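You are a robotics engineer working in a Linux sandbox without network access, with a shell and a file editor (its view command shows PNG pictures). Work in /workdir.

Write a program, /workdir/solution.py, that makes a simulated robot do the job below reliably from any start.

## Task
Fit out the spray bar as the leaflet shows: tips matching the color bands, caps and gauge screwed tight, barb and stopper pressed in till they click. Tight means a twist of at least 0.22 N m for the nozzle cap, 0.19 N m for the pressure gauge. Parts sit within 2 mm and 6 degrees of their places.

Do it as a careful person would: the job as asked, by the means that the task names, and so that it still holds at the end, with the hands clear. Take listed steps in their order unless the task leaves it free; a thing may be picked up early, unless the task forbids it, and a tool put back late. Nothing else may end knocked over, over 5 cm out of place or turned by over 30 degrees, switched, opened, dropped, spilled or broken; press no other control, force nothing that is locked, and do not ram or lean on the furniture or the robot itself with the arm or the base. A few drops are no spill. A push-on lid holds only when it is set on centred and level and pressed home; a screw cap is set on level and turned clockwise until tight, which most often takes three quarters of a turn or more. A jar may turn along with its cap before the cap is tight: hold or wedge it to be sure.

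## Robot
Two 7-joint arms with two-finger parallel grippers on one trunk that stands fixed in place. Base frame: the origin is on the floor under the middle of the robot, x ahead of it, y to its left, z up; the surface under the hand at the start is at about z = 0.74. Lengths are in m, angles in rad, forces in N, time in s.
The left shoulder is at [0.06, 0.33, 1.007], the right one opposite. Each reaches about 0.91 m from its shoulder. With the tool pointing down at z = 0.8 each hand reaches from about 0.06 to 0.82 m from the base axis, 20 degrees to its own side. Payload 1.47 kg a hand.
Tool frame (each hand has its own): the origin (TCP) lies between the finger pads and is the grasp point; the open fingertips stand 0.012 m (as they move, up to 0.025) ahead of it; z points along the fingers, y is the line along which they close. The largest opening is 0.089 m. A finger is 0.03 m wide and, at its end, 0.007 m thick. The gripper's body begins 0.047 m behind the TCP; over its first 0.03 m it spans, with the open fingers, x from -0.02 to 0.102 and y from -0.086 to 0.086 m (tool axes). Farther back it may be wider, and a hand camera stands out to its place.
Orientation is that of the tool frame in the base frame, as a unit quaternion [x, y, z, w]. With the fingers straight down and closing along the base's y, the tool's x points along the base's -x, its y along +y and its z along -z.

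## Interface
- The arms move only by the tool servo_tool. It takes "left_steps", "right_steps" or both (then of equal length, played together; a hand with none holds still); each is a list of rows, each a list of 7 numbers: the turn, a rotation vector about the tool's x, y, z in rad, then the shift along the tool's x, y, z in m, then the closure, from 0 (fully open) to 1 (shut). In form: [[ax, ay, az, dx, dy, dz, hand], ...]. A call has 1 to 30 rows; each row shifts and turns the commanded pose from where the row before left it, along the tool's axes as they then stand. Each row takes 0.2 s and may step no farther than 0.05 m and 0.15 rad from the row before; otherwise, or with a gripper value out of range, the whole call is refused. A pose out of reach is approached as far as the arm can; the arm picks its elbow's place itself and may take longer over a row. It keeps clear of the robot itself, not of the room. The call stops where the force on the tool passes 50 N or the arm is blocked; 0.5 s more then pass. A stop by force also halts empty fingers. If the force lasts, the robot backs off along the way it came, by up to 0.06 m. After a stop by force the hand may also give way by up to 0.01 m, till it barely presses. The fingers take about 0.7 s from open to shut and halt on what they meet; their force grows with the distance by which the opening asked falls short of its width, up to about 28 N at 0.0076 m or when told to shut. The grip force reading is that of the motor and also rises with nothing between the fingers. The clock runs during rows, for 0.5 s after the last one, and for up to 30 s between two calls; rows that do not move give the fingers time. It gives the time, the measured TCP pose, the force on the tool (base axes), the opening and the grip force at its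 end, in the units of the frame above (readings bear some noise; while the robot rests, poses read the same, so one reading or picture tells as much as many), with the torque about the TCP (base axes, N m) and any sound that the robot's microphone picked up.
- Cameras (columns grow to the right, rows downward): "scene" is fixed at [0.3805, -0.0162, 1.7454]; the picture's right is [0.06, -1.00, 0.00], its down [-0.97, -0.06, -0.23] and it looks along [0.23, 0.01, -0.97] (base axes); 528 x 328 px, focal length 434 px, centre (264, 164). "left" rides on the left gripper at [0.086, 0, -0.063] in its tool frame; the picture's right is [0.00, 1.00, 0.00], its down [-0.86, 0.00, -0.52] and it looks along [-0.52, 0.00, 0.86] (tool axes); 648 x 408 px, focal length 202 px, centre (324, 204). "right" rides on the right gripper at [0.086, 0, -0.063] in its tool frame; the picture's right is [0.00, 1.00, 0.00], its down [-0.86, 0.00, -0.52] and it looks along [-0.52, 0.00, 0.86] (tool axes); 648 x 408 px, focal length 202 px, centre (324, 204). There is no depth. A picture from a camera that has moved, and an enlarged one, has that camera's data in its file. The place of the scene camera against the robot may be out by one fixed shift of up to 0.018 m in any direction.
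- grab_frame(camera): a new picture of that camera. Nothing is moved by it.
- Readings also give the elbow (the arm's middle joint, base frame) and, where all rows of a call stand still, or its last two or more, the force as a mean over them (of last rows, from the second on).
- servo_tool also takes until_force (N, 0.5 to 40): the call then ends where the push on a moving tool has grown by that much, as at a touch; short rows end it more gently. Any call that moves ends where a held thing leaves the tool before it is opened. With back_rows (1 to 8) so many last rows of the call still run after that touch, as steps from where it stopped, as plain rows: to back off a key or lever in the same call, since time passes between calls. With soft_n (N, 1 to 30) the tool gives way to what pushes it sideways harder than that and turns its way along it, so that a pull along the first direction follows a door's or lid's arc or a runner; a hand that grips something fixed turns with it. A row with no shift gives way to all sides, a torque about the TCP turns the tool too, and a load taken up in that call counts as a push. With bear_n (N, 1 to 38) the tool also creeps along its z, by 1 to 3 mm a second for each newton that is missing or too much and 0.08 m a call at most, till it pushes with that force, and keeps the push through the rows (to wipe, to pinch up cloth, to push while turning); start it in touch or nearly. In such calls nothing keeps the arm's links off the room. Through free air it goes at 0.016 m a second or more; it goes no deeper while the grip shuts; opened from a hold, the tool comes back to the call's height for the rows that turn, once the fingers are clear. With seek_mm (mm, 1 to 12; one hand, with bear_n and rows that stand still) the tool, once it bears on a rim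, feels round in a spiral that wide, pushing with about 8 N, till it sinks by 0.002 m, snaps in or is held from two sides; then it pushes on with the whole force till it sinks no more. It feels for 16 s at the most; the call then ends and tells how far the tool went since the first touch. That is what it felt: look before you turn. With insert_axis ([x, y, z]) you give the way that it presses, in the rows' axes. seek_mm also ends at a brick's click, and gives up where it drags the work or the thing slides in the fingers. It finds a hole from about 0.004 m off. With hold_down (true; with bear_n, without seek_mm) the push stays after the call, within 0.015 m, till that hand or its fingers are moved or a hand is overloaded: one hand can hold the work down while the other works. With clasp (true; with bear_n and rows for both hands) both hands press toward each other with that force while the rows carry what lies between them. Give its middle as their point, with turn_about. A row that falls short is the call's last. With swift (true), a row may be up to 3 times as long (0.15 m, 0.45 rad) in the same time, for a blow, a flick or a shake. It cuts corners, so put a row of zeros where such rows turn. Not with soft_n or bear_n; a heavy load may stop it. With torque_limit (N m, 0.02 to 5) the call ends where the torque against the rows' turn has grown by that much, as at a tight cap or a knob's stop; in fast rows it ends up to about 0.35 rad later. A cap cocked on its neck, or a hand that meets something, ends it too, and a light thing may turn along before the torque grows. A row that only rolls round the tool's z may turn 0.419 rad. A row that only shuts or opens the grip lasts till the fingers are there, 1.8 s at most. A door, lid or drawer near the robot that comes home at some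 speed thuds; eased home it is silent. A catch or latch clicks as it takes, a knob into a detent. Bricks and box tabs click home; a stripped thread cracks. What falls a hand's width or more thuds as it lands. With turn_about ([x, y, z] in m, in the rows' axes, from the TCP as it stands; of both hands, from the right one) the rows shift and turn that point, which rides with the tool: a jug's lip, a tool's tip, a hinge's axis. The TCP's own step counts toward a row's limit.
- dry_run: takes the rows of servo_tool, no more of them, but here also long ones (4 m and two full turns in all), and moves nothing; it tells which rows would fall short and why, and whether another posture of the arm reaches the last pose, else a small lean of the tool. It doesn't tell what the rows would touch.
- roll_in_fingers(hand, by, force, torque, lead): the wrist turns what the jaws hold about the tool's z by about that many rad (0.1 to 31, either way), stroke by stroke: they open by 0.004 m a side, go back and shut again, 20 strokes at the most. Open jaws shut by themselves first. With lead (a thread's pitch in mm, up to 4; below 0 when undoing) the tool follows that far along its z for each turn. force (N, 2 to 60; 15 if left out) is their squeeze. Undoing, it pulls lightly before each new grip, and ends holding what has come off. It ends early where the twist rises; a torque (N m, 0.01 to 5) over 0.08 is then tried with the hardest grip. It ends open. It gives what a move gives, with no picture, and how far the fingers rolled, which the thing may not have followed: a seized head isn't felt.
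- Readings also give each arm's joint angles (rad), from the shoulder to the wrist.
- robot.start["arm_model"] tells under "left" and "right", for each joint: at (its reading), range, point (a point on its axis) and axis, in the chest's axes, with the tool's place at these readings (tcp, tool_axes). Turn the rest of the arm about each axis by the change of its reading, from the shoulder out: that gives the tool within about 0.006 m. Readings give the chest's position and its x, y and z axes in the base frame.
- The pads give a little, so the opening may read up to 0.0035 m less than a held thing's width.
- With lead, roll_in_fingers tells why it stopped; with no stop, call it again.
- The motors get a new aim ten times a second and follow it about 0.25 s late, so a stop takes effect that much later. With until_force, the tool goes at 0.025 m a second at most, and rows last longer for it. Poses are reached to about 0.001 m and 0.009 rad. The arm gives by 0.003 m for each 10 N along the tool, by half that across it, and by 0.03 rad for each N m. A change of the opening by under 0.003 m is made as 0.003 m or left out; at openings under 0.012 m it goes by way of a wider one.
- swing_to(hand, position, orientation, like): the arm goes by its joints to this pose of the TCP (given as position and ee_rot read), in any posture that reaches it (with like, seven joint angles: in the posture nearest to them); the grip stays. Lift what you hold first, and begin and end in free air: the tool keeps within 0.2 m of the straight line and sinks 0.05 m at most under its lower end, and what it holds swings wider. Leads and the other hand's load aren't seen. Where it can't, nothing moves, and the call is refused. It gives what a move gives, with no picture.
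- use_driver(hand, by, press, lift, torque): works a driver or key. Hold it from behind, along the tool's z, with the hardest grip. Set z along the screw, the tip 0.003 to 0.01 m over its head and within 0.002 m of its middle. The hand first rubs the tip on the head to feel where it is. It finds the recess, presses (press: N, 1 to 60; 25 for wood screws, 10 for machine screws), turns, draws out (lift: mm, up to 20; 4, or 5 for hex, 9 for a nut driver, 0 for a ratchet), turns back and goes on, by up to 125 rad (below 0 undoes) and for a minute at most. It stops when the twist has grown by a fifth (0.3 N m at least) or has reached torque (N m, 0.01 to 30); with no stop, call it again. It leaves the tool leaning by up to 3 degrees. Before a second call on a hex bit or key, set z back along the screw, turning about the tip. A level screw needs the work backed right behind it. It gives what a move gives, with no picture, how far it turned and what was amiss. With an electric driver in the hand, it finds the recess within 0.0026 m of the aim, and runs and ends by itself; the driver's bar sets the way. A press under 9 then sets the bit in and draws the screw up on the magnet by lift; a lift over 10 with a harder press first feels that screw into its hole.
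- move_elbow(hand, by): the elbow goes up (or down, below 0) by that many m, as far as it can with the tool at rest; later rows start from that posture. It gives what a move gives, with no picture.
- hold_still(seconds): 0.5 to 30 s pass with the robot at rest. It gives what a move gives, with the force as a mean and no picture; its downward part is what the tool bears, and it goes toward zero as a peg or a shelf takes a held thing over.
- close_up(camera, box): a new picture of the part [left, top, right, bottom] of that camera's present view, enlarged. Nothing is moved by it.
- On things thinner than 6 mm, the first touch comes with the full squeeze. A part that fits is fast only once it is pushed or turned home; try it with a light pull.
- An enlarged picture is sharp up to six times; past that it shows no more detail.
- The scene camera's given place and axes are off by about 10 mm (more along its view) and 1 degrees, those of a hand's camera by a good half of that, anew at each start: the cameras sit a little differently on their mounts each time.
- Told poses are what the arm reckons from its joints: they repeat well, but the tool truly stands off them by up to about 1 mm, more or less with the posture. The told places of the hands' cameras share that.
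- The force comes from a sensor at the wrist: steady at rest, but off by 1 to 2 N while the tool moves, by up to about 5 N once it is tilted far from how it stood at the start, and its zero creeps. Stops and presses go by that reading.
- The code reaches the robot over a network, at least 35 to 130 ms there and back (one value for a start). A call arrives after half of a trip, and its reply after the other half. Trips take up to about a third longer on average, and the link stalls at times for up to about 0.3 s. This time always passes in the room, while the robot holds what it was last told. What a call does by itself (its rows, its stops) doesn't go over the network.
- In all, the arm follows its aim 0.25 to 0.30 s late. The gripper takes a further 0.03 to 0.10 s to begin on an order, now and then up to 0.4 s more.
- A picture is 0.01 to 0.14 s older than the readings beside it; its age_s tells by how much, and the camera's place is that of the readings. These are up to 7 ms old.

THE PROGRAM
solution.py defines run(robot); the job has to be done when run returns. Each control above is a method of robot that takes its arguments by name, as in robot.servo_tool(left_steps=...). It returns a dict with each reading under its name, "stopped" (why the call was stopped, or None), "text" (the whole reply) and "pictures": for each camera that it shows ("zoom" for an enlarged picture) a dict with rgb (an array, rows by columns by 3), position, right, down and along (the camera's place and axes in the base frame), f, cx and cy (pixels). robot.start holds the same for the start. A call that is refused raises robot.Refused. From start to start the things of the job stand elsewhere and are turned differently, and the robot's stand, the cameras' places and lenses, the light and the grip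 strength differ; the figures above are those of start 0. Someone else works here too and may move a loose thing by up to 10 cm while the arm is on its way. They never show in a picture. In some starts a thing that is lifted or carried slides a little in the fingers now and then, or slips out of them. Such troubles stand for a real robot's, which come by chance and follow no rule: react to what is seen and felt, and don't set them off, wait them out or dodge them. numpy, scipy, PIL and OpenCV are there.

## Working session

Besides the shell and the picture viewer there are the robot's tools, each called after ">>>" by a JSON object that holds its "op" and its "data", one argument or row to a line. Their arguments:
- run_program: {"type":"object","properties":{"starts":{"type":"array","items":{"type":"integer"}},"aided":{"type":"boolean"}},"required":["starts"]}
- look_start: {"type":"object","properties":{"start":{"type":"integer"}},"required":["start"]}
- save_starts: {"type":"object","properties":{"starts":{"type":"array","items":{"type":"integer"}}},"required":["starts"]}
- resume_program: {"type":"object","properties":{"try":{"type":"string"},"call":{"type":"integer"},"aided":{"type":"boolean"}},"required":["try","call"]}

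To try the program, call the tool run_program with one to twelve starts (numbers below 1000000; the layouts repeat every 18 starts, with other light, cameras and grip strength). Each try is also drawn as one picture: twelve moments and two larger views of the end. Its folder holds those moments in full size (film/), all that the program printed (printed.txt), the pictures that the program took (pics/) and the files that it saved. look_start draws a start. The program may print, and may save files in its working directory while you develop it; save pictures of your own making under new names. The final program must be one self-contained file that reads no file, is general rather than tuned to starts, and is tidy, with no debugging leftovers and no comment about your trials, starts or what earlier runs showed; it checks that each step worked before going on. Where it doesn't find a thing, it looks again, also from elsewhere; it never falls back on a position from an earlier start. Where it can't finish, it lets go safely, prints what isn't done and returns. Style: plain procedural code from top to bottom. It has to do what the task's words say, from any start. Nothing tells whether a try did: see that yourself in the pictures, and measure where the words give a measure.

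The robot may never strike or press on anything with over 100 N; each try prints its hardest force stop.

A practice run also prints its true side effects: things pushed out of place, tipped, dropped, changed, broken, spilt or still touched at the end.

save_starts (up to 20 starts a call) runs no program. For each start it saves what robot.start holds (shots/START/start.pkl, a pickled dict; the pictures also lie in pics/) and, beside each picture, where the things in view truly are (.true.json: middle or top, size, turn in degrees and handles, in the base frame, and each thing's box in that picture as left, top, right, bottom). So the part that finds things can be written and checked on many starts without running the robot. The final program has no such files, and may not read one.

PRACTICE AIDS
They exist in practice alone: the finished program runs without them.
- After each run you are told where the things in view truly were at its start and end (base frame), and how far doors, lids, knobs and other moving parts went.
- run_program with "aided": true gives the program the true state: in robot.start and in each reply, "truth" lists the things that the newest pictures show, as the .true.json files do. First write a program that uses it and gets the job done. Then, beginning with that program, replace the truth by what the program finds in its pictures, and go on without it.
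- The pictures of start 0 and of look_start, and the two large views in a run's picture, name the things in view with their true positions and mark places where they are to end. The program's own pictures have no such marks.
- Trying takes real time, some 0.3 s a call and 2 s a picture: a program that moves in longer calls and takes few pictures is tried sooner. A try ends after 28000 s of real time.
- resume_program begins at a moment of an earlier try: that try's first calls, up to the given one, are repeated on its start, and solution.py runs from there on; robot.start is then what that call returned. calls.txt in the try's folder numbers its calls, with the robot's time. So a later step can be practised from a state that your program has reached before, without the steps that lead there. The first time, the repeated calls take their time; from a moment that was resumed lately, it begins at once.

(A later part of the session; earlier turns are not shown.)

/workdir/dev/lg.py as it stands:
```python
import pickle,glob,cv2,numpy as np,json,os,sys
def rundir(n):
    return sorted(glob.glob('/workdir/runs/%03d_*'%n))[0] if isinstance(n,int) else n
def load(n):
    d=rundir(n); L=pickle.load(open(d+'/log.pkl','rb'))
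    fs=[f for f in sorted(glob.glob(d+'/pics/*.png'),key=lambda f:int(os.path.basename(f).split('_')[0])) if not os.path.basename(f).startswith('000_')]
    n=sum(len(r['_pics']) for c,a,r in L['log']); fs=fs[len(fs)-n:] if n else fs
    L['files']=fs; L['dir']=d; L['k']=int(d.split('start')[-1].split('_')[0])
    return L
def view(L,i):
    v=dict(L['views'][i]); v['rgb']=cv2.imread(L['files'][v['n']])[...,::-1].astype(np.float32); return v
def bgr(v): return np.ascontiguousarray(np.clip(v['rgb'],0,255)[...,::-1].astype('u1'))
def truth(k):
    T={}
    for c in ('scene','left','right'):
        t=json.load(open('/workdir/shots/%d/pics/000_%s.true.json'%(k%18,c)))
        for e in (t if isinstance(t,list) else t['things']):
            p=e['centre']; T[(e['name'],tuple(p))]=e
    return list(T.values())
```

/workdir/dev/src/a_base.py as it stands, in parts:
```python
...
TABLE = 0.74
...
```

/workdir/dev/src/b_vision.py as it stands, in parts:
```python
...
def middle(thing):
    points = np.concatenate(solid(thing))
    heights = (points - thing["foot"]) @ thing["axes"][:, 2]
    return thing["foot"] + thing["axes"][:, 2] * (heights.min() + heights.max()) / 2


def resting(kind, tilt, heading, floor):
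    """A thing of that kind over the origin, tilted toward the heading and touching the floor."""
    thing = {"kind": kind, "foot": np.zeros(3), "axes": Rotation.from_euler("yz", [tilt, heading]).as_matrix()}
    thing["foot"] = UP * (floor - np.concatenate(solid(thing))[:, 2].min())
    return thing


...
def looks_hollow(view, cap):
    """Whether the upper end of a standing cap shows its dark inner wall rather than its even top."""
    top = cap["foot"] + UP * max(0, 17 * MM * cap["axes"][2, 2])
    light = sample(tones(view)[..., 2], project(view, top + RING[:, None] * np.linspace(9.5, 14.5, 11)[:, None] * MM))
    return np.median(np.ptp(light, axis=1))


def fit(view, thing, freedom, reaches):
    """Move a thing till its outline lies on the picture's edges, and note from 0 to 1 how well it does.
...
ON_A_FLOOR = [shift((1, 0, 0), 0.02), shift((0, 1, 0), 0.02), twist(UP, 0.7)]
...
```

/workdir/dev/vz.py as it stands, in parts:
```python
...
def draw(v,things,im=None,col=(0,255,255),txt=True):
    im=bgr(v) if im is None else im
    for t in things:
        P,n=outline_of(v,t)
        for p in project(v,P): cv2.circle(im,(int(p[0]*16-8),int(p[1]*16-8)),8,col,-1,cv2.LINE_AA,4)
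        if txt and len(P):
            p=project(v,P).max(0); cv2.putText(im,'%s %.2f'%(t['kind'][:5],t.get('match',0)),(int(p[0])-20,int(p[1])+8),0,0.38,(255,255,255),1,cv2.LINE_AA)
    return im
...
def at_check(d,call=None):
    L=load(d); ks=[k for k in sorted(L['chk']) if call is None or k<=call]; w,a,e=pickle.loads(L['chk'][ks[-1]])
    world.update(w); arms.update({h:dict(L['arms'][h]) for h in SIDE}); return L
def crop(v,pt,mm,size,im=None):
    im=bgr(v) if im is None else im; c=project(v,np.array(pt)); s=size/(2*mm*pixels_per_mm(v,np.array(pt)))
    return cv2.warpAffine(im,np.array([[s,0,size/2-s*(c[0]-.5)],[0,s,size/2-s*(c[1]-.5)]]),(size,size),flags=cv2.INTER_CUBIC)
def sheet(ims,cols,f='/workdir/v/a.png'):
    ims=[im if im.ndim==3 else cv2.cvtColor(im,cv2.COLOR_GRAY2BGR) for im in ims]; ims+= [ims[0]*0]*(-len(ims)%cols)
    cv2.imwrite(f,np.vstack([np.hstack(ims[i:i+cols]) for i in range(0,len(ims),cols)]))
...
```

```bash
cd /workdir; sed -n 1,300p dev/src/e_job.py
```

```text
# ---------------------------------------------------------------- taking and carrying

def in_the_hand(hand):
    """The held part's pose in the room."""
    (place, axes), held = tool_pose(hand), arms[hand]["held"]
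    return {"kind": held["kind"], "foot": place + axes @ held["foot"], "axes": axes @ held["axes"]}


def against_the_hand(hand, part):
    """A part's pose in the tool frame."""
    place, axes = tool_pose(hand)
    return {"kind": part["kind"], "foot": (part["foot"] - place) @ axes, "axes": axes.T @ part["axes"]}


def holding(hand):
    held = arms[hand]["held"]
    return held is not None and held["width"] - 2.2 * MM < opening(hand) < held["width"] + 4 * MM


def jaw_gap(hand):
    return round(opening(hand) if arms[hand]["held"] else FULL_OPEN * (1 - arms[hand]["closure"]), 3)


def load(hand):
    """The pieces of the held part in the tool frame."""
    return solid(arms[hand]["held"]) if arms[hand]["held"] else []


def clear_heights(hand, poses, margin, room):
    """For each pose, the height of the tool at which the hand and its load clear what stands under them."""
    points = np.concatenate(list(gripper_points(jaw_gap(hand))) + load(hand))
    maps = height_maps((poses[0][0] + poses[-1][0]) / 2, obstacles(None))
    return np.array([place[2] + room - room_under(maps, margin, place + points @ tool_axes(heading, lean).T)
                     for place, heading, lean in poses])


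def in_the_clear(hand, start, end):
    """Both poses, raised to one height at which the hand and its load clear all between them."""
    height = max(start[0][2], end[0][2], *clear_heights(hand, [start] + leg(start, end, 0.008), 2, 4 * MM))
    return [raised(pose, height - pose[0][2]) for pose in (start, end)]


def off_the_bar(poses):
    """The same way bent so that it runs over the open table and leaves and meets the bar steeply."""
    bar = world["bar"]
    front = -bar["axes"][:, 0] * np.sign(bar["axes"][0, 0])
    out, along = (np.array([(pose[0] - bar["foot"]) @ way for pose in poses]) for way in (front, bar["axes"][:, 1]))
    least = np.minimum(0.12, np.min([out[end] + 2 * np.abs(along - along[end]) for end in (0, -1)], 0))
    return [(place + front * more, heading, lean) for (place, heading, lean), more in zip(poses, np.maximum(0, least - out))]


def skim(hand, end, further):
    """Move over to a pose, or to the place above it, as low as is safe; returns whether the arm could."""
    poses = [aim(hand)] + leg(aim(hand), end, 0.015, 0.08)
    poses = off_the_bar(poses) if arms[hand]["held"] else poses
    poses[1:-1] = [within_reach(hand, pose) for pose in poses[1:-1]]
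    least = [TABLE + 0.03 + finger_drop(lean, 0.025) for _, _, lean in poses]
    heights = maximum_filter1d(np.maximum(least, clear_heights(hand, poses, 3, 0.012)), 5)
    heights[[0, -1]] = np.maximum(heights[[0, -1]], (poses[0][0][2], end[0][2]))
    apart = np.abs(np.subtract.outer(range(len(poses)), range(len(poses))))
    heights = (heights - 0.02 * apart).max(1)
    poses = [raised(pose, height - pose[0][2]) for pose, height in zip(poses, heights)]
    return in_reach(hand, poses, further) and go_along(hand, poses)


def stand_back(hand, pose, target, size):
    """The pose drawn back so that the camera sees a target past the fingers, from as straight above as it can."""
    place, heading, lean = pose
    axes, ahead = tool_axes(heading, lean), level(heading)
    eye, near = place + axes @ CAMERA_PLACE, place + np.concatenate(gripper_pieces(jaw_gap(hand))[:2] + load(hand)) @ axes.T
    drop = eye[2] - target[2]
    shadows = eye + (near - eye) * drop / np.maximum(0.02, eye[2] - near[:, 2:])
    wanted = max((shadows @ ahead).max() + size, eye @ ahead - drop * np.tan(max(0, 6 * DEG - lean)))
    return within_reach(hand, (place - ahead * min(0.1, wanted - target @ ahead), heading, lean))


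def come_down(hand, pose, *further):
    """Go to a pose in free air, the last part straight down and ready for a touch; loads are carried low.

    The arm has to arrive in a posture from which it reaches the further poses too.
    """
    low = arms[hand]["held"] or across(aim(hand)[0], pose[0]) < 0.12 and not twisted(hand)
    if not (low and skim(hand, unwound(hand, pose), (pose, *further))):
        travel(hand, pose, (pose, *further))
    if not in_reach(hand, [pose], further):
        swing_toward(hand, unwound(hand, pose))
        travel(hand, pose)
    if lower_to(hand, pose[0][2], 6.0, 0):
        raise Trouble("the %s hand met something on its way down" % hand)


def grasp(part, plan):
    """Look at a part once more from close by, and shut the fingers on it as planned."""
    hand, grip, kind = plan["hand"], plan["grip"], part["kind"]
    arms[hand]["closure"] = 1 - (grip["width"] + JAW_ROOM) / FULL_OPEN
    pick = unwound(hand, plan["pick"])
    corner, size = pick[0][2] - finger_drop(pick[2], grip["tip"]), np.ptp(np.concatenate(solid(part))[:, :2], axis=0).max()
    above = raised(pick, max(0.02, TABLE + 0.045 - corner))
    lookout = stand_back(hand, (*above[:2], max(above[2], -10 * DEG)), middle(part), size / 2 + 4 * MM)
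    lookout, above = in_the_clear(hand, lookout, above)
    come_down(hand, lookout, above, pick)
    seen = fit(view_of(hand, middle(part), 3 if size > 0.025 else 4.5), part, ON_A_FLOOR, (4, 2, 1, 0.6))
    note("hover", kind, (middle(seen) - middle(part)) / MM, seen["match"])
    if seen["match"] < 0.3 or across(middle(seen), middle(part)) > 5 * MM:
        raise Trouble("the %s is not where it was seen" % kind)
    turn = wrap(stances(seen)[0][0] - stances(part)[0][0])
    pick = orbit((pick[0] + seen["foot"] - part["foot"], *pick[1:]), seen["foot"], turn)
    settle(hand, raised(pick, above[0][2] - pick[0][2]), 0.6 * MM, 3)
    on_the_floor = corner < floor_at(middle(part)) + MM and kind == "gasket"
    touched = lower_to(hand, pick[0][2] - 4 * MM * on_the_floor, 4.0, 4 * MM + 4 * MM * on_the_floor)
    note("down", touched, (tool_pose(hand)[0] - pick[0]) / MM, reading(hand, "wrist_force"))
    if touched and tool_pose(hand)[0][2] > pick[0][2] + 2 * MM:
        raise Trouble("the fingers met something beside the " + kind)
    if not touched and not on_the_floor:
        settle(hand, pick, 0.7 * MM, 3)
    width = set_jaws(hand, grip["width"] - 4.5 * MM if kind == "gasket" else 0)
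    note("shut", width / MM, reading(hand, "grasp_force"), reading(hand, "wrist_force"))
    if not (0.4 * grip["width"] if "loose" in grip else grip["width"] - 2.5 * MM) < width < grip["width"] + 2.5 * MM:
        raise Trouble("the jaws did not shut on the " + kind)
    held = against_the_hand(hand, seen)
    if "loose" not in grip:
        axis = unit(held["axes"][:, 2] * (1, 0, 1))
        held.update(foot=held["foot"] * (1, 0, 1), axes=np.column_stack([np.cross((0, 1, 0), axis), (0, 1, 0), axis]))
    arms[hand]["held"] = dict(held, width=width)


def pick_up(part, plan):
    """Grip a part and lift it; a stance that fails is shunned from then on."""
    hand = plan["hand"]
    put_to_work(hand)
    try:
        grasp(part, plan)
        world["parts"] = [other for other in world["parts"] if other is not part]
        glide(hand, raised(aim(hand), 0.02), stride=0.005)
        if not holding(hand):
            raise Trouble("the %s did not come up with the fingers" % part["kind"])
    except Trouble:
        arms[hand]["failed"].append(plan["pick"])
        part["close"] = False
        raise


def see_held(hand):
    """Measure how the part lies in the fingers; its height and tilt change only if it has clearly slid."""
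    part, (_, heading, _) = in_the_hand(hand), aim(hand)
    size = radius_of(part["kind"])
    view = view_of(hand, middle(part), 2.5 if size > 0.0125 else 3.5 if size > 0.01 else 5)
    sideways = level(heading + np.pi / 2)
    flat = [shift(level(heading), 0.004), shift(sideways, 0.002)]
    still = fit(view, part, flat, (3, 1.5, 0.8, 0.4))
    slid = fit(view, part, flat + [shift(UP, 0.005), twist(sideways, 8 * DEG)], (5, 3, 1.5, 0.8, 0.4))
    tilt = (slid["axes"][:, 2] - part["axes"][:, 2]) @ level(heading)
    note("held", part["kind"], ((still["foot"] - part["foot"]) @ tool_axes(heading, 0) / MM)[:2], still["match"], "slid", (slid["foot"] - part["foot"]) @ tool_axes(heading, 0) * (1, 1, -1) / MM, np.degrees(tilt), slid["match"], opening(hand) / MM)
    clearly = abs(slid["foot"][2] - part["foot"][2]) > 4.5 * MM or abs(tilt) > 8 * DEG
    seen = slid if clearly and slid["match"] > still["match"] + 0.1 else still
    if not holding(hand):
        raise Trouble("the %s has slipped out" % part["kind"])
    if seen["match"] > 0.4:
        arms[hand]["held"].update(against_the_hand(hand, seen))
    return seen["match"] > 0.4


def upright_over(hand, foot, heading):
    """The tool pose that holds the part upright with its foot at that place."""
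    held = arms[hand]["held"]
    lean = np.arctan2(held["axes"][0, 2], -held["axes"][2, 2])
    return foot - tool_axes(heading, lean) @ held["foot"], heading, lean


def let_go(hand):
    set_jaws(hand, min(FULL_OPEN, opening(hand) + JAW_ROOM))
    arms[hand]["held"] = None
    clear = raised(aim(hand), 0.03)
    if follow(hand, leg(aim(hand), clear, 0.008)):
        glide(hand, clear)


def set_down(hand, rest, put):
    """Leave the held part on the table, to be looked at anew."""
    come_down(hand, raised(put, 0.025), put)
    if rest["axes"][2, 2] > 0.99 and rest["kind"] in ("strainer", "gauge", "barb", "stopper") and put[2] > -15 * DEG:
        see_held(hand)
        glide(hand, upright_over(hand, in_the_hand(hand)["foot"], aim(hand)[1]))
    lower_to(hand, aim(hand)[0][2] - (np.concatenate(solid(in_the_hand(hand)))[:, 2].min() - TABLE) - 6 * MM, 3.0, 12 * MM)
    note("set", (in_the_hand(hand)["foot"] - rest["foot"]) / MM, reading(hand, "wrist_force"))
    world["parts"].append(dict(rest, agreed=1.0, close=False))
    let_go(hand)


# ---------------------------------------------------------------- putting parts into ports

def see_port(view, port):
    """Find a port's bore, darker or more coloured than its rim, or the tip in it; the known bar is moved to match."""
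    rim = covered(view, placed(port, [drum(0, 0, 13)])) & ~covered(view, placed(port, [drum(0, 0, 9.5)]))
    off = tones(view) - np.median(tones(view)[rim], 0)
    view["bore"] = view["bore", ] = (np.hypot(off[..., 0], off[..., 1]) - off[..., 2] - 0.05) / 0.5
    mark = port["holds"][2] if len(port["holds"]) > 2 else port
    tries = [fit(view, dict(mark, foot=mark["foot"] + start), ON_A_FLOOR[:2], (2.5, 1.5, 0.8, 0.4))
             for start in np.r_[RING[:1] * 0, RING[::6] * 2.5 * MM]]
    seen = max(tries, key=lambda seen: seen["match"])
    moved = seen["foot"] - mark["foot"]
    note("port", mark["kind"], (moved / MM)[:2], seen["match"])
    if seen["match"] > 0.45:
        for thing in [world["bar"]] + world["ports"] + [part for other in world["ports"] for part in other["holds"]]:
            thing["foot"] = thing["foot"] + moved


def present(hand, port, plan):
    """Hold the part next to its port, measure both from the one pose, and bring it over the port."""
    over = UP * (0.022 if arms[hand]["held"]["kind"] == "cap" else 0.008)
    pose = unwound(hand, upright_over(hand, port["foot"] + over, plan["put"][1]))
    lookout, above = in_the_clear(hand, stand_back(hand, pose, port["foot"], 14 * MM), pose)
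    ends = plan["stroke"][::-1] if arms[hand]["held"]["kind"] in SCREWED else ()
    come_down(hand, lookout, above, plan["put"], *(orbit(plan["put"], port["foot"], end - plan["put"][1]) for end in ends))
    if not see_held(hand) and port["kind"] == "nozzle":
        raise Trouble("the %s sits askew in the fingers" % arms[hand]["held"]["kind"])
    see_port(view_of(hand, port["foot"], 6), port)
    pose = upright_over(hand, port["foot"] + over, aim(hand)[1])
    if abs(pose[2] - lookout[2]) > 12 * DEG:
        raise Trouble("the %s has turned in the fingers" % arms[hand]["held"]["kind"])
    glide(hand, raised(pose, max(0, above[0][2] - pose[0][2])))
    settle(hand, pose)


def depth_in(hand, port):
    return port["foot"][2] - in_the_hand(hand)["foot"][2]


def finger_room(hand, port):
    """How far the fingers' lowest corner is over a port's rim."""
    return tool_pose(hand)[0][2] - finger_drop(aim(hand)[2], fingertip(opening(hand))) - port["foot"][2]


def feed(hand, port, enough, depth, force):
    """Lower the held part into the port; where it stops short of deep enough, press and then feel round for the way in."""
    start, kind = aim(hand), arms[hand]["held"]["kind"]
    for offset in np.r_[RING[:1] * 0, RING[::12] * 3 * MM]:
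        if offset.any():
            glide(hand, raised(aim(hand), 3 * MM))
            settle(hand, (np.r_[(start[0] + offset)[:2], aim(hand)[0][2]], *start[1:]), 0.6 * MM, 1)
        touched = lower_to(hand, aim(hand)[0][2] - depth + depth_in(hand, port), 4.0, depth + 4 * MM)
        note("feed", offset[:2] / MM, touched, depth_in(hand, port) / MM, finger_room(hand, port) / MM, (in_the_hand(hand)["foot"] - port["foot"])[:2] / MM, reading(hand, "wrist_force"))
        for attempt in range(4):
            before = depth_in(hand, port)
            if not holding(hand):
                raise Trouble("the %s has slipped out" % kind)
            if before > enough:
                return
            press(hand, force, 1.4, **({"seek_mm": 4} if attempt else {}))
            note("sought", depth_in(hand, port) / MM, finger_room(hand, port) / MM, (in_the_hand(hand)["foot"] - port["foot"])[:2] / MM)
            if attempt and depth_in(hand, port) < min(enough, before + MM):
                break
    raise Trouble("the %s does not go into its port" % kind)


def put_in(hand, port):
    """Put the held part into its port as far as the fingers allow, and let it go."""
    kind = arms[hand]["held"]["kind"]
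    depth, room = seat_of(kind)[0], finger_room(hand, port) + depth_in(hand, port)
    if kind == "strainer":
        feed(hand, port, min(15 * MM, room - 3 * MM), min(depth, room) - 1.5 * MM, 8.0)
    elif kind == "gasket":
        feed(hand, port, room - 2.5 * MM, room + 3 * MM, 8.0)
    elif port["kind"] == "nozzle":
        feed(hand, port, depth - 0.9 * MM, depth + 4 * MM, 12.0)
    else:
        feed(hand, port, 5 * MM, depth, 10.0)
    let_go(hand)


def seated(port, kind):
    return {"kind": kind, "foot": port["foot"] - UP * seat_of(kind)[0], "axes": np.eye(3)}


def top_of(kind):
    """How far a seated part stands over its port's rim."""
    return max(piece[:, 2].max() for piece in KINDS[kind][1] + KINDS[kind][2]) - seat_of(kind)[0]


def look_into(port, kind):
    """The part as a look from straight above shows it upright in its port, or None."""
    top = port["foot"] + UP * max(0, top_of(kind))
    hand, pose = plan_tamping(port, top[2] - port["foot"][2] + 0.018)
    put_to_work(hand)
    arms[hand]["closure"] = 0.75
    come_down(hand, in_the_clear(hand, stand_back(hand, pose, top, radius_of(kind) + 4 * MM), pose)[0])
    view, part = view_of(hand, top, 6 if radius_of(kind) < 0.015 else 4), seated(port, kind)
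    seen = fit(view, part, [shift((1, 0, 0), 0.002), shift((0, 1, 0), 0.002), shift(UP, 0.002)], (3, 2, 1, 0.6, 0.4))
    note("sits", kind, (seen["foot"] - part["foot"]) / MM, seen["match"])
    return seen if seen["match"] > 0.4 and across(seen["foot"], part["foot"]) < 3 * MM else None


def tamp(port, kind, force, aside=0.0):
    """Press on a part in its port with the edge of the shut fingertips; returns how far over its seat it stays."""
    hand, pose = plan_tamping(port, top_of(kind))
    put_to_work(hand)
    pose = unwound(hand, (pose[0] + level(pose[1]) * aside, *pose[1:]))
    above = raised(pose, 0.012 - min(0, top_of(kind)))
```

```bash
cd /workdir; sed -n 301,600p dev/src/e_job.py; cat dev/src/z_log.py; cat dev/xr.py dev/xn.py
```

```text
    come_down(hand, above, pose)
    set_jaws(hand, 0)
    settle(hand, above, 0.6 * MM, 2)
    lower_to(hand, pose[0][2] - 3 * MM, 4.0, 10 * MM)
    first = tool_pose(hand)[0][2] - pose[0][2]
    over = press(hand, force, 2.4, soft_n=3.0) - pose[0][2]
    note("tamp", first / MM, over / MM, (tool_pose(hand)[0] - pose[0])[:2] / MM, np.degrees(pose[1:]), world["heard"])
    glide(hand, raised(aim(hand), 0.015))
    return over


def press_home(port, kind):
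    """Seat a gasket, or press the barb or the stopper till it clicks."""
    for force, aside in ((25.0, 0), (38.0, 0), (38.0, 2.5 * MM), (38.0, -2.5 * MM)):
        over = tamp(port, kind, force, aside)
        if "snap" in world["heard"] or kind == "gasket" and over < 1.2 * MM:
            return
    raise Trouble("the %s does not go home" % kind)


# ---------------------------------------------------------------- screwing

PITCH = 1.45 * MM / (2 * np.pi)
# Per kind: the twist to reach, in N m, and the least turn after which it may come.
THREADS = {"cap": (0.33, 250 * DEG), "gauge": (0.3, 800 * DEG)}


def twist_on(hand, port):
    """The torque about a port's axis that the wrist reads, counterclockwise from above."""
    lever = tool_pose(hand)[0] - port["foot"]
    return (reading(hand, "wrist_torque") + np.cross(lever, reading(hand, "wrist_force")))[2]


def as_measured(hand):
    """The pose in which the tool stands, and so the one in which it pushes least."""
    place, axes = tool_pose(hand)
    return place, aim(hand)[1] + wrap(np.arctan2(axes[0, 1], -axes[1, 1]) - aim(hand)[1]), aim(hand)[2]


def turn_clockwise(hand, port, angle, press):
    """Swing the tool about a port's axis, following the thread; returns whether the twist rose on the way."""
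    start = raised(as_measured(hand), -press)
    turns = -np.linspace(0, angle, int(angle / 0.1) + 2)[1:]
    poses = [raised(orbit(start, port["foot"], turn), turn * PITCH) for turn in turns]
    return any(follow(hand, poses[first:first + 7], free=False, torque_limit=0.2) for first in range(0, len(poses), 7))


def pull_tight(hand, port, wanted):
    """Turn on in small steps while the twist rises, till it is the wanted one; returns whether it got there."""
    slack, twists = twist_on(hand, port), []
    for step in range(14):
        follow(hand, [orbit(aim(hand), port["foot"], -2 * DEG)] * 2, free=False)
        twist = twist_on(hand, port) - slack
        twists.append(twist)
        if twist > wanted or step > 1 and twist < 0.08:
            break
    note("pull", np.array(twists) * 100)
    return twist > wanted


def regrip(hand, port, home, heading, turned):
    """Swing the open jaws round the part to that heading and shut them again."""
    pose = raised(orbit(home, port["foot"], heading - home[1]), -turned * PITCH)
    turns = np.linspace(aim(hand)[1] - heading, 0, int(abs(aim(hand)[1] - heading) / 0.12) + 2)[1:]
    follow(hand, [orbit(pose, port["foot"], turn) for turn in turns])
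    settle(hand, pose, MM, 1)
    set_jaws(hand, 0)
    if not holding(hand):
        raise Trouble("the %s is no longer on its port" % arms[hand]["held"]["kind"])


def unscrew(hand, port, home, stroke, turned):
    """Turn a part back off its thread; ends holding it."""
    while turned > -0.5:
        set_jaws(hand, arms[hand]["held"]["width"] + 9 * MM)
        regrip(hand, port, home, stroke[1], max(0, turned))
        start, turns = as_measured(hand), np.linspace(0, stroke[0] - stroke[1], 24)[1:]
        follow(hand, [raised(orbit(start, port["foot"], turn), turn * PITCH) for turn in turns], free=False)
        turned -= turns[-1]


def screw_in(hand, port, plan):
    """Set the held cap or gauge on its thread and turn it clockwise, stroke by stroke, till it is tight."""
    kind, width = arms[hand]["held"]["kind"], arms[hand]["held"]["width"]
    wanted, least_turn = THREADS[kind]
    feed(hand, port, 6 * MM if kind == "cap" else 4 * MM, seat_of(kind)[0] + MM, 10.0)
    home, turned = aim(hand), 0.0
    stroke = np.array(plan["stroke"]) + home[1] - plan["put"][1]
    while turned < least_turn + 4 * np.pi:
        start, tight = aim(hand)[1], False
        while not tight and aim(hand)[1] > stroke[1] + 5 * DEG:
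            if turn_clockwise(hand, port, aim(hand)[1] - stroke[1], 2.5 * MM * (turned < np.pi)):
                tight = pull_tight(hand, port, wanted)
        turned += start - aim(hand)[1]
        loaded = twist_on(hand, port)
        force = reading(hand, "wrist_force")
        set_jaws(hand, width + 9 * MM)
        note("turn", np.degrees(turned), (tool_pose(hand)[0] - home[0])[2] / MM, depth_in(hand, port) / MM, force, loaded - twist_on(hand, port), tight, world["heard"])
        if tight and loaded - twist_on(hand, port) > 0.85 * wanted:
            if turned > least_turn:
                return let_go(hand)
            unscrew(hand, port, home, stroke, turned)
            raise Trouble("the %s was cocked on its thread" % kind)
        regrip(hand, port, home, stroke[0], turned)
    raise Trouble("the %s does not get tight" % kind)


# ---------------------------------------------------------------- the job

def best_plan(kind, port):
    """The known part of that kind that is best taken next, and the plan to fit it or to move it to a better place."""
    wanted = sum(1 for other_kind, other in steps() if other_kind == kind and not is_fitted(kind, other))
    parts = sorted((part for part in world["parts"] if part["kind"] == kind), key=lambda part: -part["agreed"])[:wanted]
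    parts.sort(key=lambda part: (middle(part) - port["foot"]) @ (port["foot"] - world["ports"][6]["foot"]), reverse=True)
    choices = []
    for part in parts:
        choices.append((part, plan_fitting(part, port) or {"cost": np.inf}))
        if choices[-1][1]["cost"] < 4:
            break
    part, plan = min(choices, key=lambda choice: choice[1]["cost"], default=(None, {}))
    if part is None or not part.get("close") or plan["cost"] < 4:
        return part, plan
    for part, _ in sorted(choices, key=lambda choice: choice[0] is not part):
        relay = plan_relay(part, port) or plan_pinch(part)
        if relay and relay["cost"] + 0.5 < plan["cost"]:
            return part, relay
        if "hand" in plan:
            break
    return part, plan


def choose(kind, port):
    """A closely seen part of that kind with its plan, or None after the table has been searched from all sides.

    From afar, parts of one colour may be taken for each other, so these get a close look as well.
    """
    for shift in SURVEYS + (None,):
        for _ in range(8):
            part, plan = best_plan(kind, port)
            if part and part.get("close") and "hand" in plan:
                return part, plan
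            doubtful = [other for other in [part] * bool(part) + world["parts"]
                        if not other.get("close") and KINDS[other["kind"]][0] == KINDS[kind][0]]
            if not doubtful:
                break
            look_closely(hand_for(middle(doubtful[0]), plan.get("hand", world["at work"])), doubtful[0])
        note("TROUBLE none", kind, part and middle(part))
        if shift:
            look_again(shift, port["foot"])
    return None


def make_safe():
    """Put down what the hand still holds, or else open it and raise it; returns whether it has put a part down."""
    hand = world["at work"]
    take_stock(hand)
    for spot in free_spots() if holding(hand) else ():
        try:
            glide(hand, raised(aim(hand), 0.02), stride=0.005)
            part = in_the_hand(hand)
            move = np.r_[spot - middle(part)[:2], TABLE - np.concatenate(solid(part))[:, 2].min()]
            turn = outward(hand, np.r_[spot, 0]) - aim(hand)[1]
            set_down(hand, dict(part, foot=part["foot"] + move), orbit((aim(hand)[0] + move, *aim(hand)[1:]), np.r_[spot, 0], turn))
            return True
        except Trouble as trouble:
            note("TROUBLE safe", trouble)
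            take_stock(hand)
            if not holding(hand):
                break
    if holding(hand):
        lower_to(hand, TABLE, 3.0)
    let_go(hand)
    return False


def steps():
    """The kinds of part with their ports, in the leaflet's order."""
    inlet, gauge_port, *nozzles, flush_port = world["ports"]
    return ([("strainer", port) for port in nozzles] + [("gasket", port) for port in nozzles]
            + [(port["band"] + " tip", port) for port in nozzles] + [("cap", port) for port in nozzles]
            + [("gauge", gauge_port), ("barb", inlet), ("stopper", flush_port)])


def is_fitted(kind, port):
    return any(part["kind"] == kind for part in port["holds"])


def bring(kind, port):
    """Take a part of that kind to its port, by way of the table where one grip will not do, and put it in.

    Returns whether there was such a part to be had.
    """
    for _ in range(5):
        choice = choose(kind, port)
        if not choice:
            return False
        part, plan = choice
        hand = plan["hand"]
        note("PLAN", kind, middle(part)[:2] / MM, round(np.degrees(np.arccos(part["axes"][2, 2].clip(-1, 1)))), "relay" * ("rest" in plan), hand, plan["cost"], np.degrees([plan["pick"][1], plan["pick"][2], plan["put"][1], plan["put"][2]]), plan["grip"].get("lowest", 0) / MM, plan["grip"].get("ahead", 0) / MM, plan["grip"].get("cover", 0.0))
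        pick_up(part, plan)
        if "rest" in plan:
            set_down(hand, plan["rest"], unwound(hand, plan["put"]))
            continue
        present(hand, port, plan)
        world["heard"] = ""
        if kind in SCREWED:
            screw_in(hand, port, plan)
        else:
            put_in(hand, port)
        return True
    raise Trouble("the %s cannot be brought into a good pose" % kind)


def recover(kind, port):
    """After a mishap, free the hand and find out where the part is; returns whether it has dropped into its port."""
    spot = tool_pose(world["at work"])[0]
    if make_safe():
        return False
    seen = look_into(port, kind)
    if not seen:
        look_again(SURVEYS[0], spot)
    elif kind in SCREWED:
        world["parts"].append(dict(seen, foot=port["foot"] - UP * 7 * MM, agreed=2.0, close=True))
    return bool(seen) and kind not in SCREWED


def fit_part(kind, port):
    """Fit one part and check it, trying again after a mishap; returns whether it is fitted."""
    for attempt in range(8):
        try:
            if not (attempt and recover(kind, port) or bring(kind, port)):
                print("No %s was found within reach." % kind)
                return False
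            port["holds"].append(seated(port, kind))
            if kind not in SCREWED and not look_into(port, kind):
                raise Trouble("the %s does not sit in its port" % kind)
            if kind in ("gasket", "barb", "stopper"):
                press_home(port, kind)
            return True
        except Trouble as trouble:
            note("TROUBLE", trouble, tool_pose(world["at work"])[0])
            port["holds"] = [part for part in port["holds"] if part["kind"] != kind]
    return False


def begin(robot):
    world.update({"robot": robot, "readings": robot.start, "at work": None, "heard": ""})
    for hand in SIDE:
        lens = robot.start["pictures"][hand]
        arms[hand] = {"aim": (None, -np.pi * SIDE[hand], 0.0), "closure": 0.0, "held": None, "failed": [],
                      "eye": CAMERA_PLACE, "eye_axes": CAMERA_AXES, "calibrated": False,
                      "lens": {"f": lens["f"], "centre": np.array([lens["cx"], lens["cy"]]), "size": np.array(lens["rgb"].shape[1::-1])}}
        take_stock(hand)
    put_to_work("left")
    take_in_the_table()


def do_the_job():
    """Fit the parts in the leaflet's order, up to the first that cannot be fitted."""
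    for kind, port in steps():
        if is_fitted(kind, port):
            continue
        checkpoint(tag=kind)
        if not fit_part(kind, port):
            return


def withdraw():
    """Leave both hands empty and clear of the work."""
    for hand in (world["at work"], OTHER[world["at work"]]):
        for _ in range(2):
            try:
                if arms[hand]["held"]:
                    make_safe()
                park(hand)
                break
            except Trouble:
                take_stock(hand)


def run(robot):
    try:
        begin(robot)
        do_the_job()
    except Trouble as trouble:
        print("Stopped:", trouble)
    withdraw()
    undone = [kind for kind, port in steps() if not is_fitted(kind, port)] if "ports" in world else ["all parts"]
    print("Not fitted: " + ", ".join(undone) if undone else "All parts are fitted.")


# ================= DEV ONLY =================
import pickle as _pk, time as _time, traceback as _tb, base64 as _b64, zlib as _zl, copy as _cp
_LOG=[]; _VIEWS=[]; _NP=[0]; _NOTES=[]; _CHK={}
def note(*a):
    _NOTES.append(' '.join(str(x) for x in ['%4.0f'%world['readings']['clock'],len(_LOG)]+[(np.round(x,2 if np.ndim(x)==0 else 1)+0.0).tolist() if isinstance(x,(float,np.ndarray,np.floating)) else x for x in a]))
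    if a[0]=='TROUBLE': print(_NOTES[-1][:90].replace('TROUBLE ',''))
def checkpoint(**extra):
    _CHK[len(_LOG)]=_pk.dumps(({k:v for k,v in world.items() if k not in('robot','readings','grips','skins')},arms,extra))
def restore(robot):
    w,a,extra=_pk.loads(_zl.decompress(_b64.b64decode(_STATE)))
    world.update(w); arms.update(a); world.update(robot=robot,readings=robot.start)
    return extra
_ask=ask
def ask(control, **a):
    try: r=_ask(control, **a)
    except Exception as e:
        _LOG.append((control,a,{'text':'REFUSED '+str(e),'_pics':{}})); raise
    rec={k:v for k,v in r.items() if k not in('pictures',)}
    rec['_pics']={c:{k:v for k,v in p.items() if k!='rgb'} for c,p in (r.get('pictures') or {}).items()}
    if rec['_pics']: rec['_n']=_NP[0]; _NP[0]+=1
    _LOG.append((control,a,rec)); return r
_take_view=take_view
def take_view(hand, box):
    v=_take_view(hand, box)
    import sys
    f=sys._getframe(1); names=[]
    while f and len(names)<4: names.append(f.f_code.co_name); f=f.f_back
    v['n']=_NP[0]-1
    _VIEWS.append(dict({k:x for k,x in v.items() if k!='rgb'},call=len(_LOG),stack=names))
    return v
def _dump(robot):
    st={k:v for k,v in robot.start.items() if k!='pictures'}
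    st['pictures']={c:{k:v for k,v in p.items() if k!='rgb'} for c,p in (robot.start.get('pictures') or {}).items()}
    _pk.dump(dict(log=_LOG,views=_VIEWS,start=st,notes=_NOTES,arms=arms,chk=_CHK),open('log.pkl','wb')); open('notes.txt','w').write('\n'.join(_NOTES)+'\n')
_run=run
def run(robot):
    try: _run(robot)
    except Exception: _NOTES.append(_tb.format_exc()); print('CRASH',_tb.format_exc()[-100:])
    finally: _dump(robot)

def begin(robot):
    restore(robot)

_steps2 = steps
def steps():
    todo = world.setdefault("todo", [i for i, (k, p) in enumerate(_steps2()) if not is_fitted(k, p)][:_N])
    return [s for i, s in enumerate(_steps2()) if i <= todo[-1]]
```

```bash
cd /workdir; cat dev/vz.py; cat dev/mkstate.py; cat dev/pics.py; sed -n '/ 69[0-9] /,$p' runs/031_start75/notes.txt | cut -c1-170 | head -50; ls dev/*.py | tr '\n' ' '
```

```text
import sys; sys.path.insert(0,'/workdir/dev')
from lg import *; from mont import mont
import time
for _f in ('a_base','b_vision'): exec(open('/workdir/dev/src/%s.py'%_f).read())
def draw(v,things,im=None,col=(0,255,255),txt=True):
    im=bgr(v) if im is None else im
    for t in things:
        P,n=outline_of(v,t)
        for p in project(v,P): cv2.circle(im,(int(p[0]*16-8),int(p[1]*16-8)),8,col,-1,cv2.LINE_AA,4)
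        if txt and len(P):
            p=project(v,P).max(0); cv2.putText(im,'%s %.2f'%(t['kind'][:5],t.get('match',0)),(int(p[0])-20,int(p[1])+8),0,0.38,(255,255,255),1,cv2.LINE_AA)
    return im
def survey_views(d):
    L=load(d)
    for h in SIDE:
        arms[h]=dict(L['arms'][h]); 
        own=[view(L,i) for i,v in [(i,v) for i,v in enumerate(L['views']) if v['f']<400 and 'calibrate' not in v['stack']][:6] if v['hand']==h]
        arms[h]['table']=np.median(np.concatenate([chroma(v['rgb']).reshape(-1,2) for v in own]),0)
    return L,[view(L,i) for i,v in enumerate(L['views']) if v['f']<400 and 'calibrate' not in v['stack']][:7]
exec(open('/workdir/dev/src/c_plan.py').read())
def setup(d):
    L,vs=survey_views(d); world['racks']=[]; world['at work']='left'
    world['leaflet']=find_leaflet(vs[:6]); world['racks']=find_racks(vs[:6]); world['bar'],world['ports']=find_ports(vs,*find_stands(vs[:6]))
    world['parts']=find_parts(vs)
    return L,vs
def short(p):
    if not p: return 'NONE'
    g=p['grip']
    return '%s c%.1f lean %d/%d/%d head %d/%d ahead %.0f low %.1f w %.0f cov %.2f str %d'%(p['hand'][0],p['cost'],*np.degrees([p['pick'][2],g['lean'],p['put'][2],p['pick'][1],p['put'][1]]).round(),g['ahead']*1e3,g['lowest']*1e3,g['width']*1e3,g['cover'],round(np.degrees(p['stroke'][0]-p['stroke'][1])))
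def at_check(d,call=None):
    L=load(d); ks=[k for k in sorted(L['chk']) if call is None or k<=call]; w,a,e=pickle.loads(L['chk'][ks[-1]])
    world.update(w); arms.update({h:dict(L['arms'][h]) for h in SIDE}); return L
def crop(v,pt,mm,size,im=None):
    im=bgr(v) if im is None else im; c=project(v,np.array(pt)); s=size/(2*mm*pixels_per_mm(v,np.array(pt)))
    return cv2.warpAffine(im,np.array([[s,0,size/2-s*(c[0]-.5)],[0,s,size/2-s*(c[1]-.5)]]),(size,size),flags=cv2.INTER_CUBIC)
def sheet(ims,cols,f='/workdir/v/a.png'):
    ims=[im if im.ndim==3 else cv2.cvtColor(im,cv2.COLOR_GRAY2BGR) for im in ims]; ims+= [ims[0]*0]*(-len(ims)%cols)
    cv2.imwrite(f,np.vstack([np.hstack(ims[i:i+cols]) for i in range(0,len(ims),cols)]))
def grey(a,lo,hi): return (np.clip((a-lo)/(hi-lo),0,1)*255).astype(np.uint8)
# usage: mkstate.py RUN [own call number]  -> dev/state.py, prints the call to resume from
import sys; sys.path.insert(0,'/workdir/dev')
from lg import *; import base64,zlib
L=load(sys.argv[1] if '/' in sys.argv[1] else int(sys.argv[1])); total=len(open(L['dir']+'/calls.txt').read().strip().split('\n')); off=total-sum('REFUSED' not in r['text'][:8] for c,a,r in L['log'])
if len(sys.argv)<3:
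    print('offset',off,[(k,pickle.loads(v)[2].get('tag','')) for k,v in L['chk'].items()]); sys.exit()
k=int(sys.argv[2]); open('/workdir/dev/state.py','w').write('\n_STATE=%r\n'%base64.b64encode(zlib.compress(L['chk'][k])))
print('resume',os.path.basename(L['dir']),'call',off+k-sum('REFUSED' in r['text'][:8] for c,a,r in L['log'][:k]))
exec(open('/workdir/dev/vz.py').read())
L=load(sys.argv[1] if '/' in sys.argv[1] else int(sys.argv[1])); cols,sc=int(sys.argv[2]),float(sys.argv[3]); ims=[]
for i,v in enumerate(L['views']):
    if any((str(v['call'])==s) or (s in v['stack'][:2]) or ('-' in s and int(s.split('-')[0])<=v['call']<=int(s.split('-')[1])) for s in sys.argv[4:]):
        im=bgr(view(L,i)); cv2.putText(im,'%d %s'%(v['call'],v['stack'][1]),(4,22),0,0.7,(0,255,255),2); ims.append(im)
mont(ims,'/workdir/v/a.png',cols,sc)
 691 548 pull [52.1]
 692 549 turn 365.83 0.4 8.57 [-2.1, -0.3, -0.4] 0.35 True 
 695 551 PLAN cap [518.8, -174.6] 0  right 2.29 [-60.0, 30.0, 10.0, 30.0] 1.5 0.0 0.76
 714 560 hover cap [0.3, 0.0, 0.0] 0.85
 720 564 down False [0.2, -0.2, 0.0] [0.2, -0.1, 0.4]
 722 566 shut 32.9 28.3 [0.2, 0.1, 0.5]
 729 572 held cap [0.7, 0.0] 0.73 slid [-1.1, 0.0, -2.7] 1.36 0.8 32.9
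 729 573 port yellow tip [0.6, 1.7] 0.76
 736 576 feed [0.0, 0.0] True 7.6 -6.42 [1.0, 0.3] [0.4, 0.2, 0.8]
 740 579 turn 60.25 -2.8 10.4 [0.5, 0.3, 3.4] 0.03 False 
 753 586 turn 180.37 -4.0 11.6 [-1.5, 1.4, 2.9] -0.04 False 
 769 593 turn 300.19 -3.2 10.8 [2.3, -0.2, -2.9] -0.02 False 
 780 599 pull [55.0]
 781 600 turn 364.4 -1.3 8.9 [-0.8, -0.5, 0.1] 0.35 True 
 784 602 PLAN cap [657.0, -363.2] 0  right 2.54 [0.0, 30.0, 10.0, 30.0] 1.5 -4.0 0.62
 791 607 hover cap [0.0, -0.3, 0.0] 0.82
 797 610 down False [-0.3, -0.1, -0.1] [-0.1, -0.1, 0.4]
 799 612 shut 34.1 27.9 [0.0, -0.2, 0.4]
 804 618 held cap [0.3, 0.0] 0.7 slid [-0.8, 0.0, -0.9] 3.87 0.75 34.1
 804 619 port blue tip [0.3, 0.0] 0.81
 813 624 feed [0.0, 0.0] True 7.91 -6.14 [0.1, 0.4] [0.1, 0.2, 0.5]
 818 627 turn 59.73 -0.9 8.8 [-2.5, -0.5, 5.0] 0.02 False 
 831 634 turn 179.78 -2.6 10.51 [-2.3, 1.6, 3.7] 0.0 False 
 844 641 turn 299.82 -4.1 12.02 [-0.3, 1.2, 4.0] 0.03 False 
 857 649 pull [15.3, 32.8, 33.8]
 858 650 turn 365.51 -1.8 9.69 [0.7, -1.4, 0.4] 0.27 True 
 864 655 pull [35.1]
 865 656 turn 368.19 -0.8 8.7 [1.5, 2.3, 0.3] 0.25 True 
 870 661 pull [35.2]
 870 662 turn 370.28 -2.1 10.02 [-1.3, 1.3, 1.8] 0.24 True 
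 876 668 pull [26.5, 35.2]
 877 669 turn 374.45 -1.5 9.41 [1.8, 3.0, 0.4] 0.25 True 
 882 674 pull [35.5]
 883 675 turn 376.82 -1.7 9.61 [-0.5, -0.7, 1.0] 0.3 True 
 894 684 close [('cap', 0.73)]
 894 684 PLAN cap [677.9, -519.0] 0  right 1.11 [-20.0, 30.0, 0.0, 30.0] 1.5 0.0 0.76
 898 689 hover cap [-0.1, -0.3, 0.0] 0.86
 903 691 down False [-0.4, -0.2, -1.1] [-0.7, 0.2, -0.1]
 905 694 shut 32.9 28.1 [0.0, 0.4, -0.1]
 911 697 TROUBLE the right arm stopped on its way: stopped in row 16 (right hand): the held thing left the tool; the commanded pose is now the measured one [0.7, -0.3, 0.
 916 704 sits cap [1.1, 2.5, 0.0] 0.2
 971 744 close [('cap', 0.61)]
 971 744 PLAN cap [608.4, -334.6] 0  right 1.52 [-50.0, 30.0, 0.0, 30.0] 1.5 0.0 0.76
 977 749 hover cap [-1.2, 1.4, 0.0] 0.38
 983 752 down False [0.0, 0.4, 0.2] [-0.2, 0.5, 0.2]
 984 754 shut 32.9 28.0 [-0.3, 0.5, 0.1]
 990 760 held cap [3.1, 0.0] 0.81 slid [2.7, -0.1, -2.3] -0.12 0.83 32.9
 990 761 port red tip [0.3, 0.4] 0.69
 995 764 feed [0.0, 0.0] True -15.8 17.59 [0.7, 0.1] [-0.2, 0.7, 0.2]
 997 765 bear 10.0 {} 1.9 [-0.1, 0.1, -15.1] [-5.3, 0.3, 9.8] 32.9  
dev/calls.py dev/e1.py dev/e2.py dev/e3.py dev/e4.py dev/e5.py dev/e6.py dev/e7.py dev/e8.py dev/f1.py dev/f2.py dev/f3.py dev/f4.py dev/g1.py dev/jt.py dev/lg.py dev/mkstate.py dev/mont.py dev/off.py dev/pics.py dev/rect.py dev/st11.py dev/state.py dev/sub.py dev/sum.py dev/t1.py dev/t10.py dev/t11.py dev/t12.py dev/t13.py dev/t14.py dev/t15.py dev/t16.py dev/t17.py dev/t18.py dev/t19.py dev/t2.py dev/t20.py dev/t21.py dev/t22.py dev/t23.py dev/t24.py dev/t25.py dev/t26.py dev/t27.py dev/t28.py dev/t29.py dev/t3.py dev/t30.py dev/t31.py dev/t32.py dev/t33.py dev/t34.py dev/t35.py dev/t36.py dev/t37.py dev/t38.py dev/t4.py dev/t40.py dev/t5.py dev/t6.py dev/t7.py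 dev/t8.py dev/t9.py dev/vz.py dev/x1.py dev/x10.py dev/x11.py dev/x2.py dev/x3.py dev/x4.py dev/x5.py dev/x6.py dev/x7.py dev/x8.py dev/x9.py dev/xl.py dev/xlib.py dev/xn.py dev/xr.py dev/xs.py 
```

```bash
cd /workdir; cat > dev/t41.py <<'E'
exec(open('/workdir/dev/vz.py').read())
L=at_check('runs/031_start75',697)
ims=[]
for i,v in enumerate(L['views']):
    if v['call'] in (742,744,749,689,684) or 740<=v['call']<=749:
        v=view(L,i)
        pt=np.array([0.608,-0.334,0.74]) if v['call']>700 else np.array([0.6779,-0.519,0.74])
        c=resting('cap',np.pi,0,TABLE); c['foot']=c['foot']+pt*(1,1,0)
        f=fit(v,c,ON_A_FLOOR,(4,2,1,0.6))
        print(v['call'],f['match'],looks_hollow(v,f))
        ims.append(crop(v,middle(f),26,300)); ims.append(crop(v,middle(f),26,300,draw(v,[f],txt=False)))
sheet(ims,4)
E
python3 dev/t41.py
```

```text
684 0.6587214136264029 0.02543956
689 0.8564664302335147 0.035006776
741 0.8831459232476846 0.71692747
744 0.5053886905351909 0.56604433
749 0.3743628353600707 0.8381125
```

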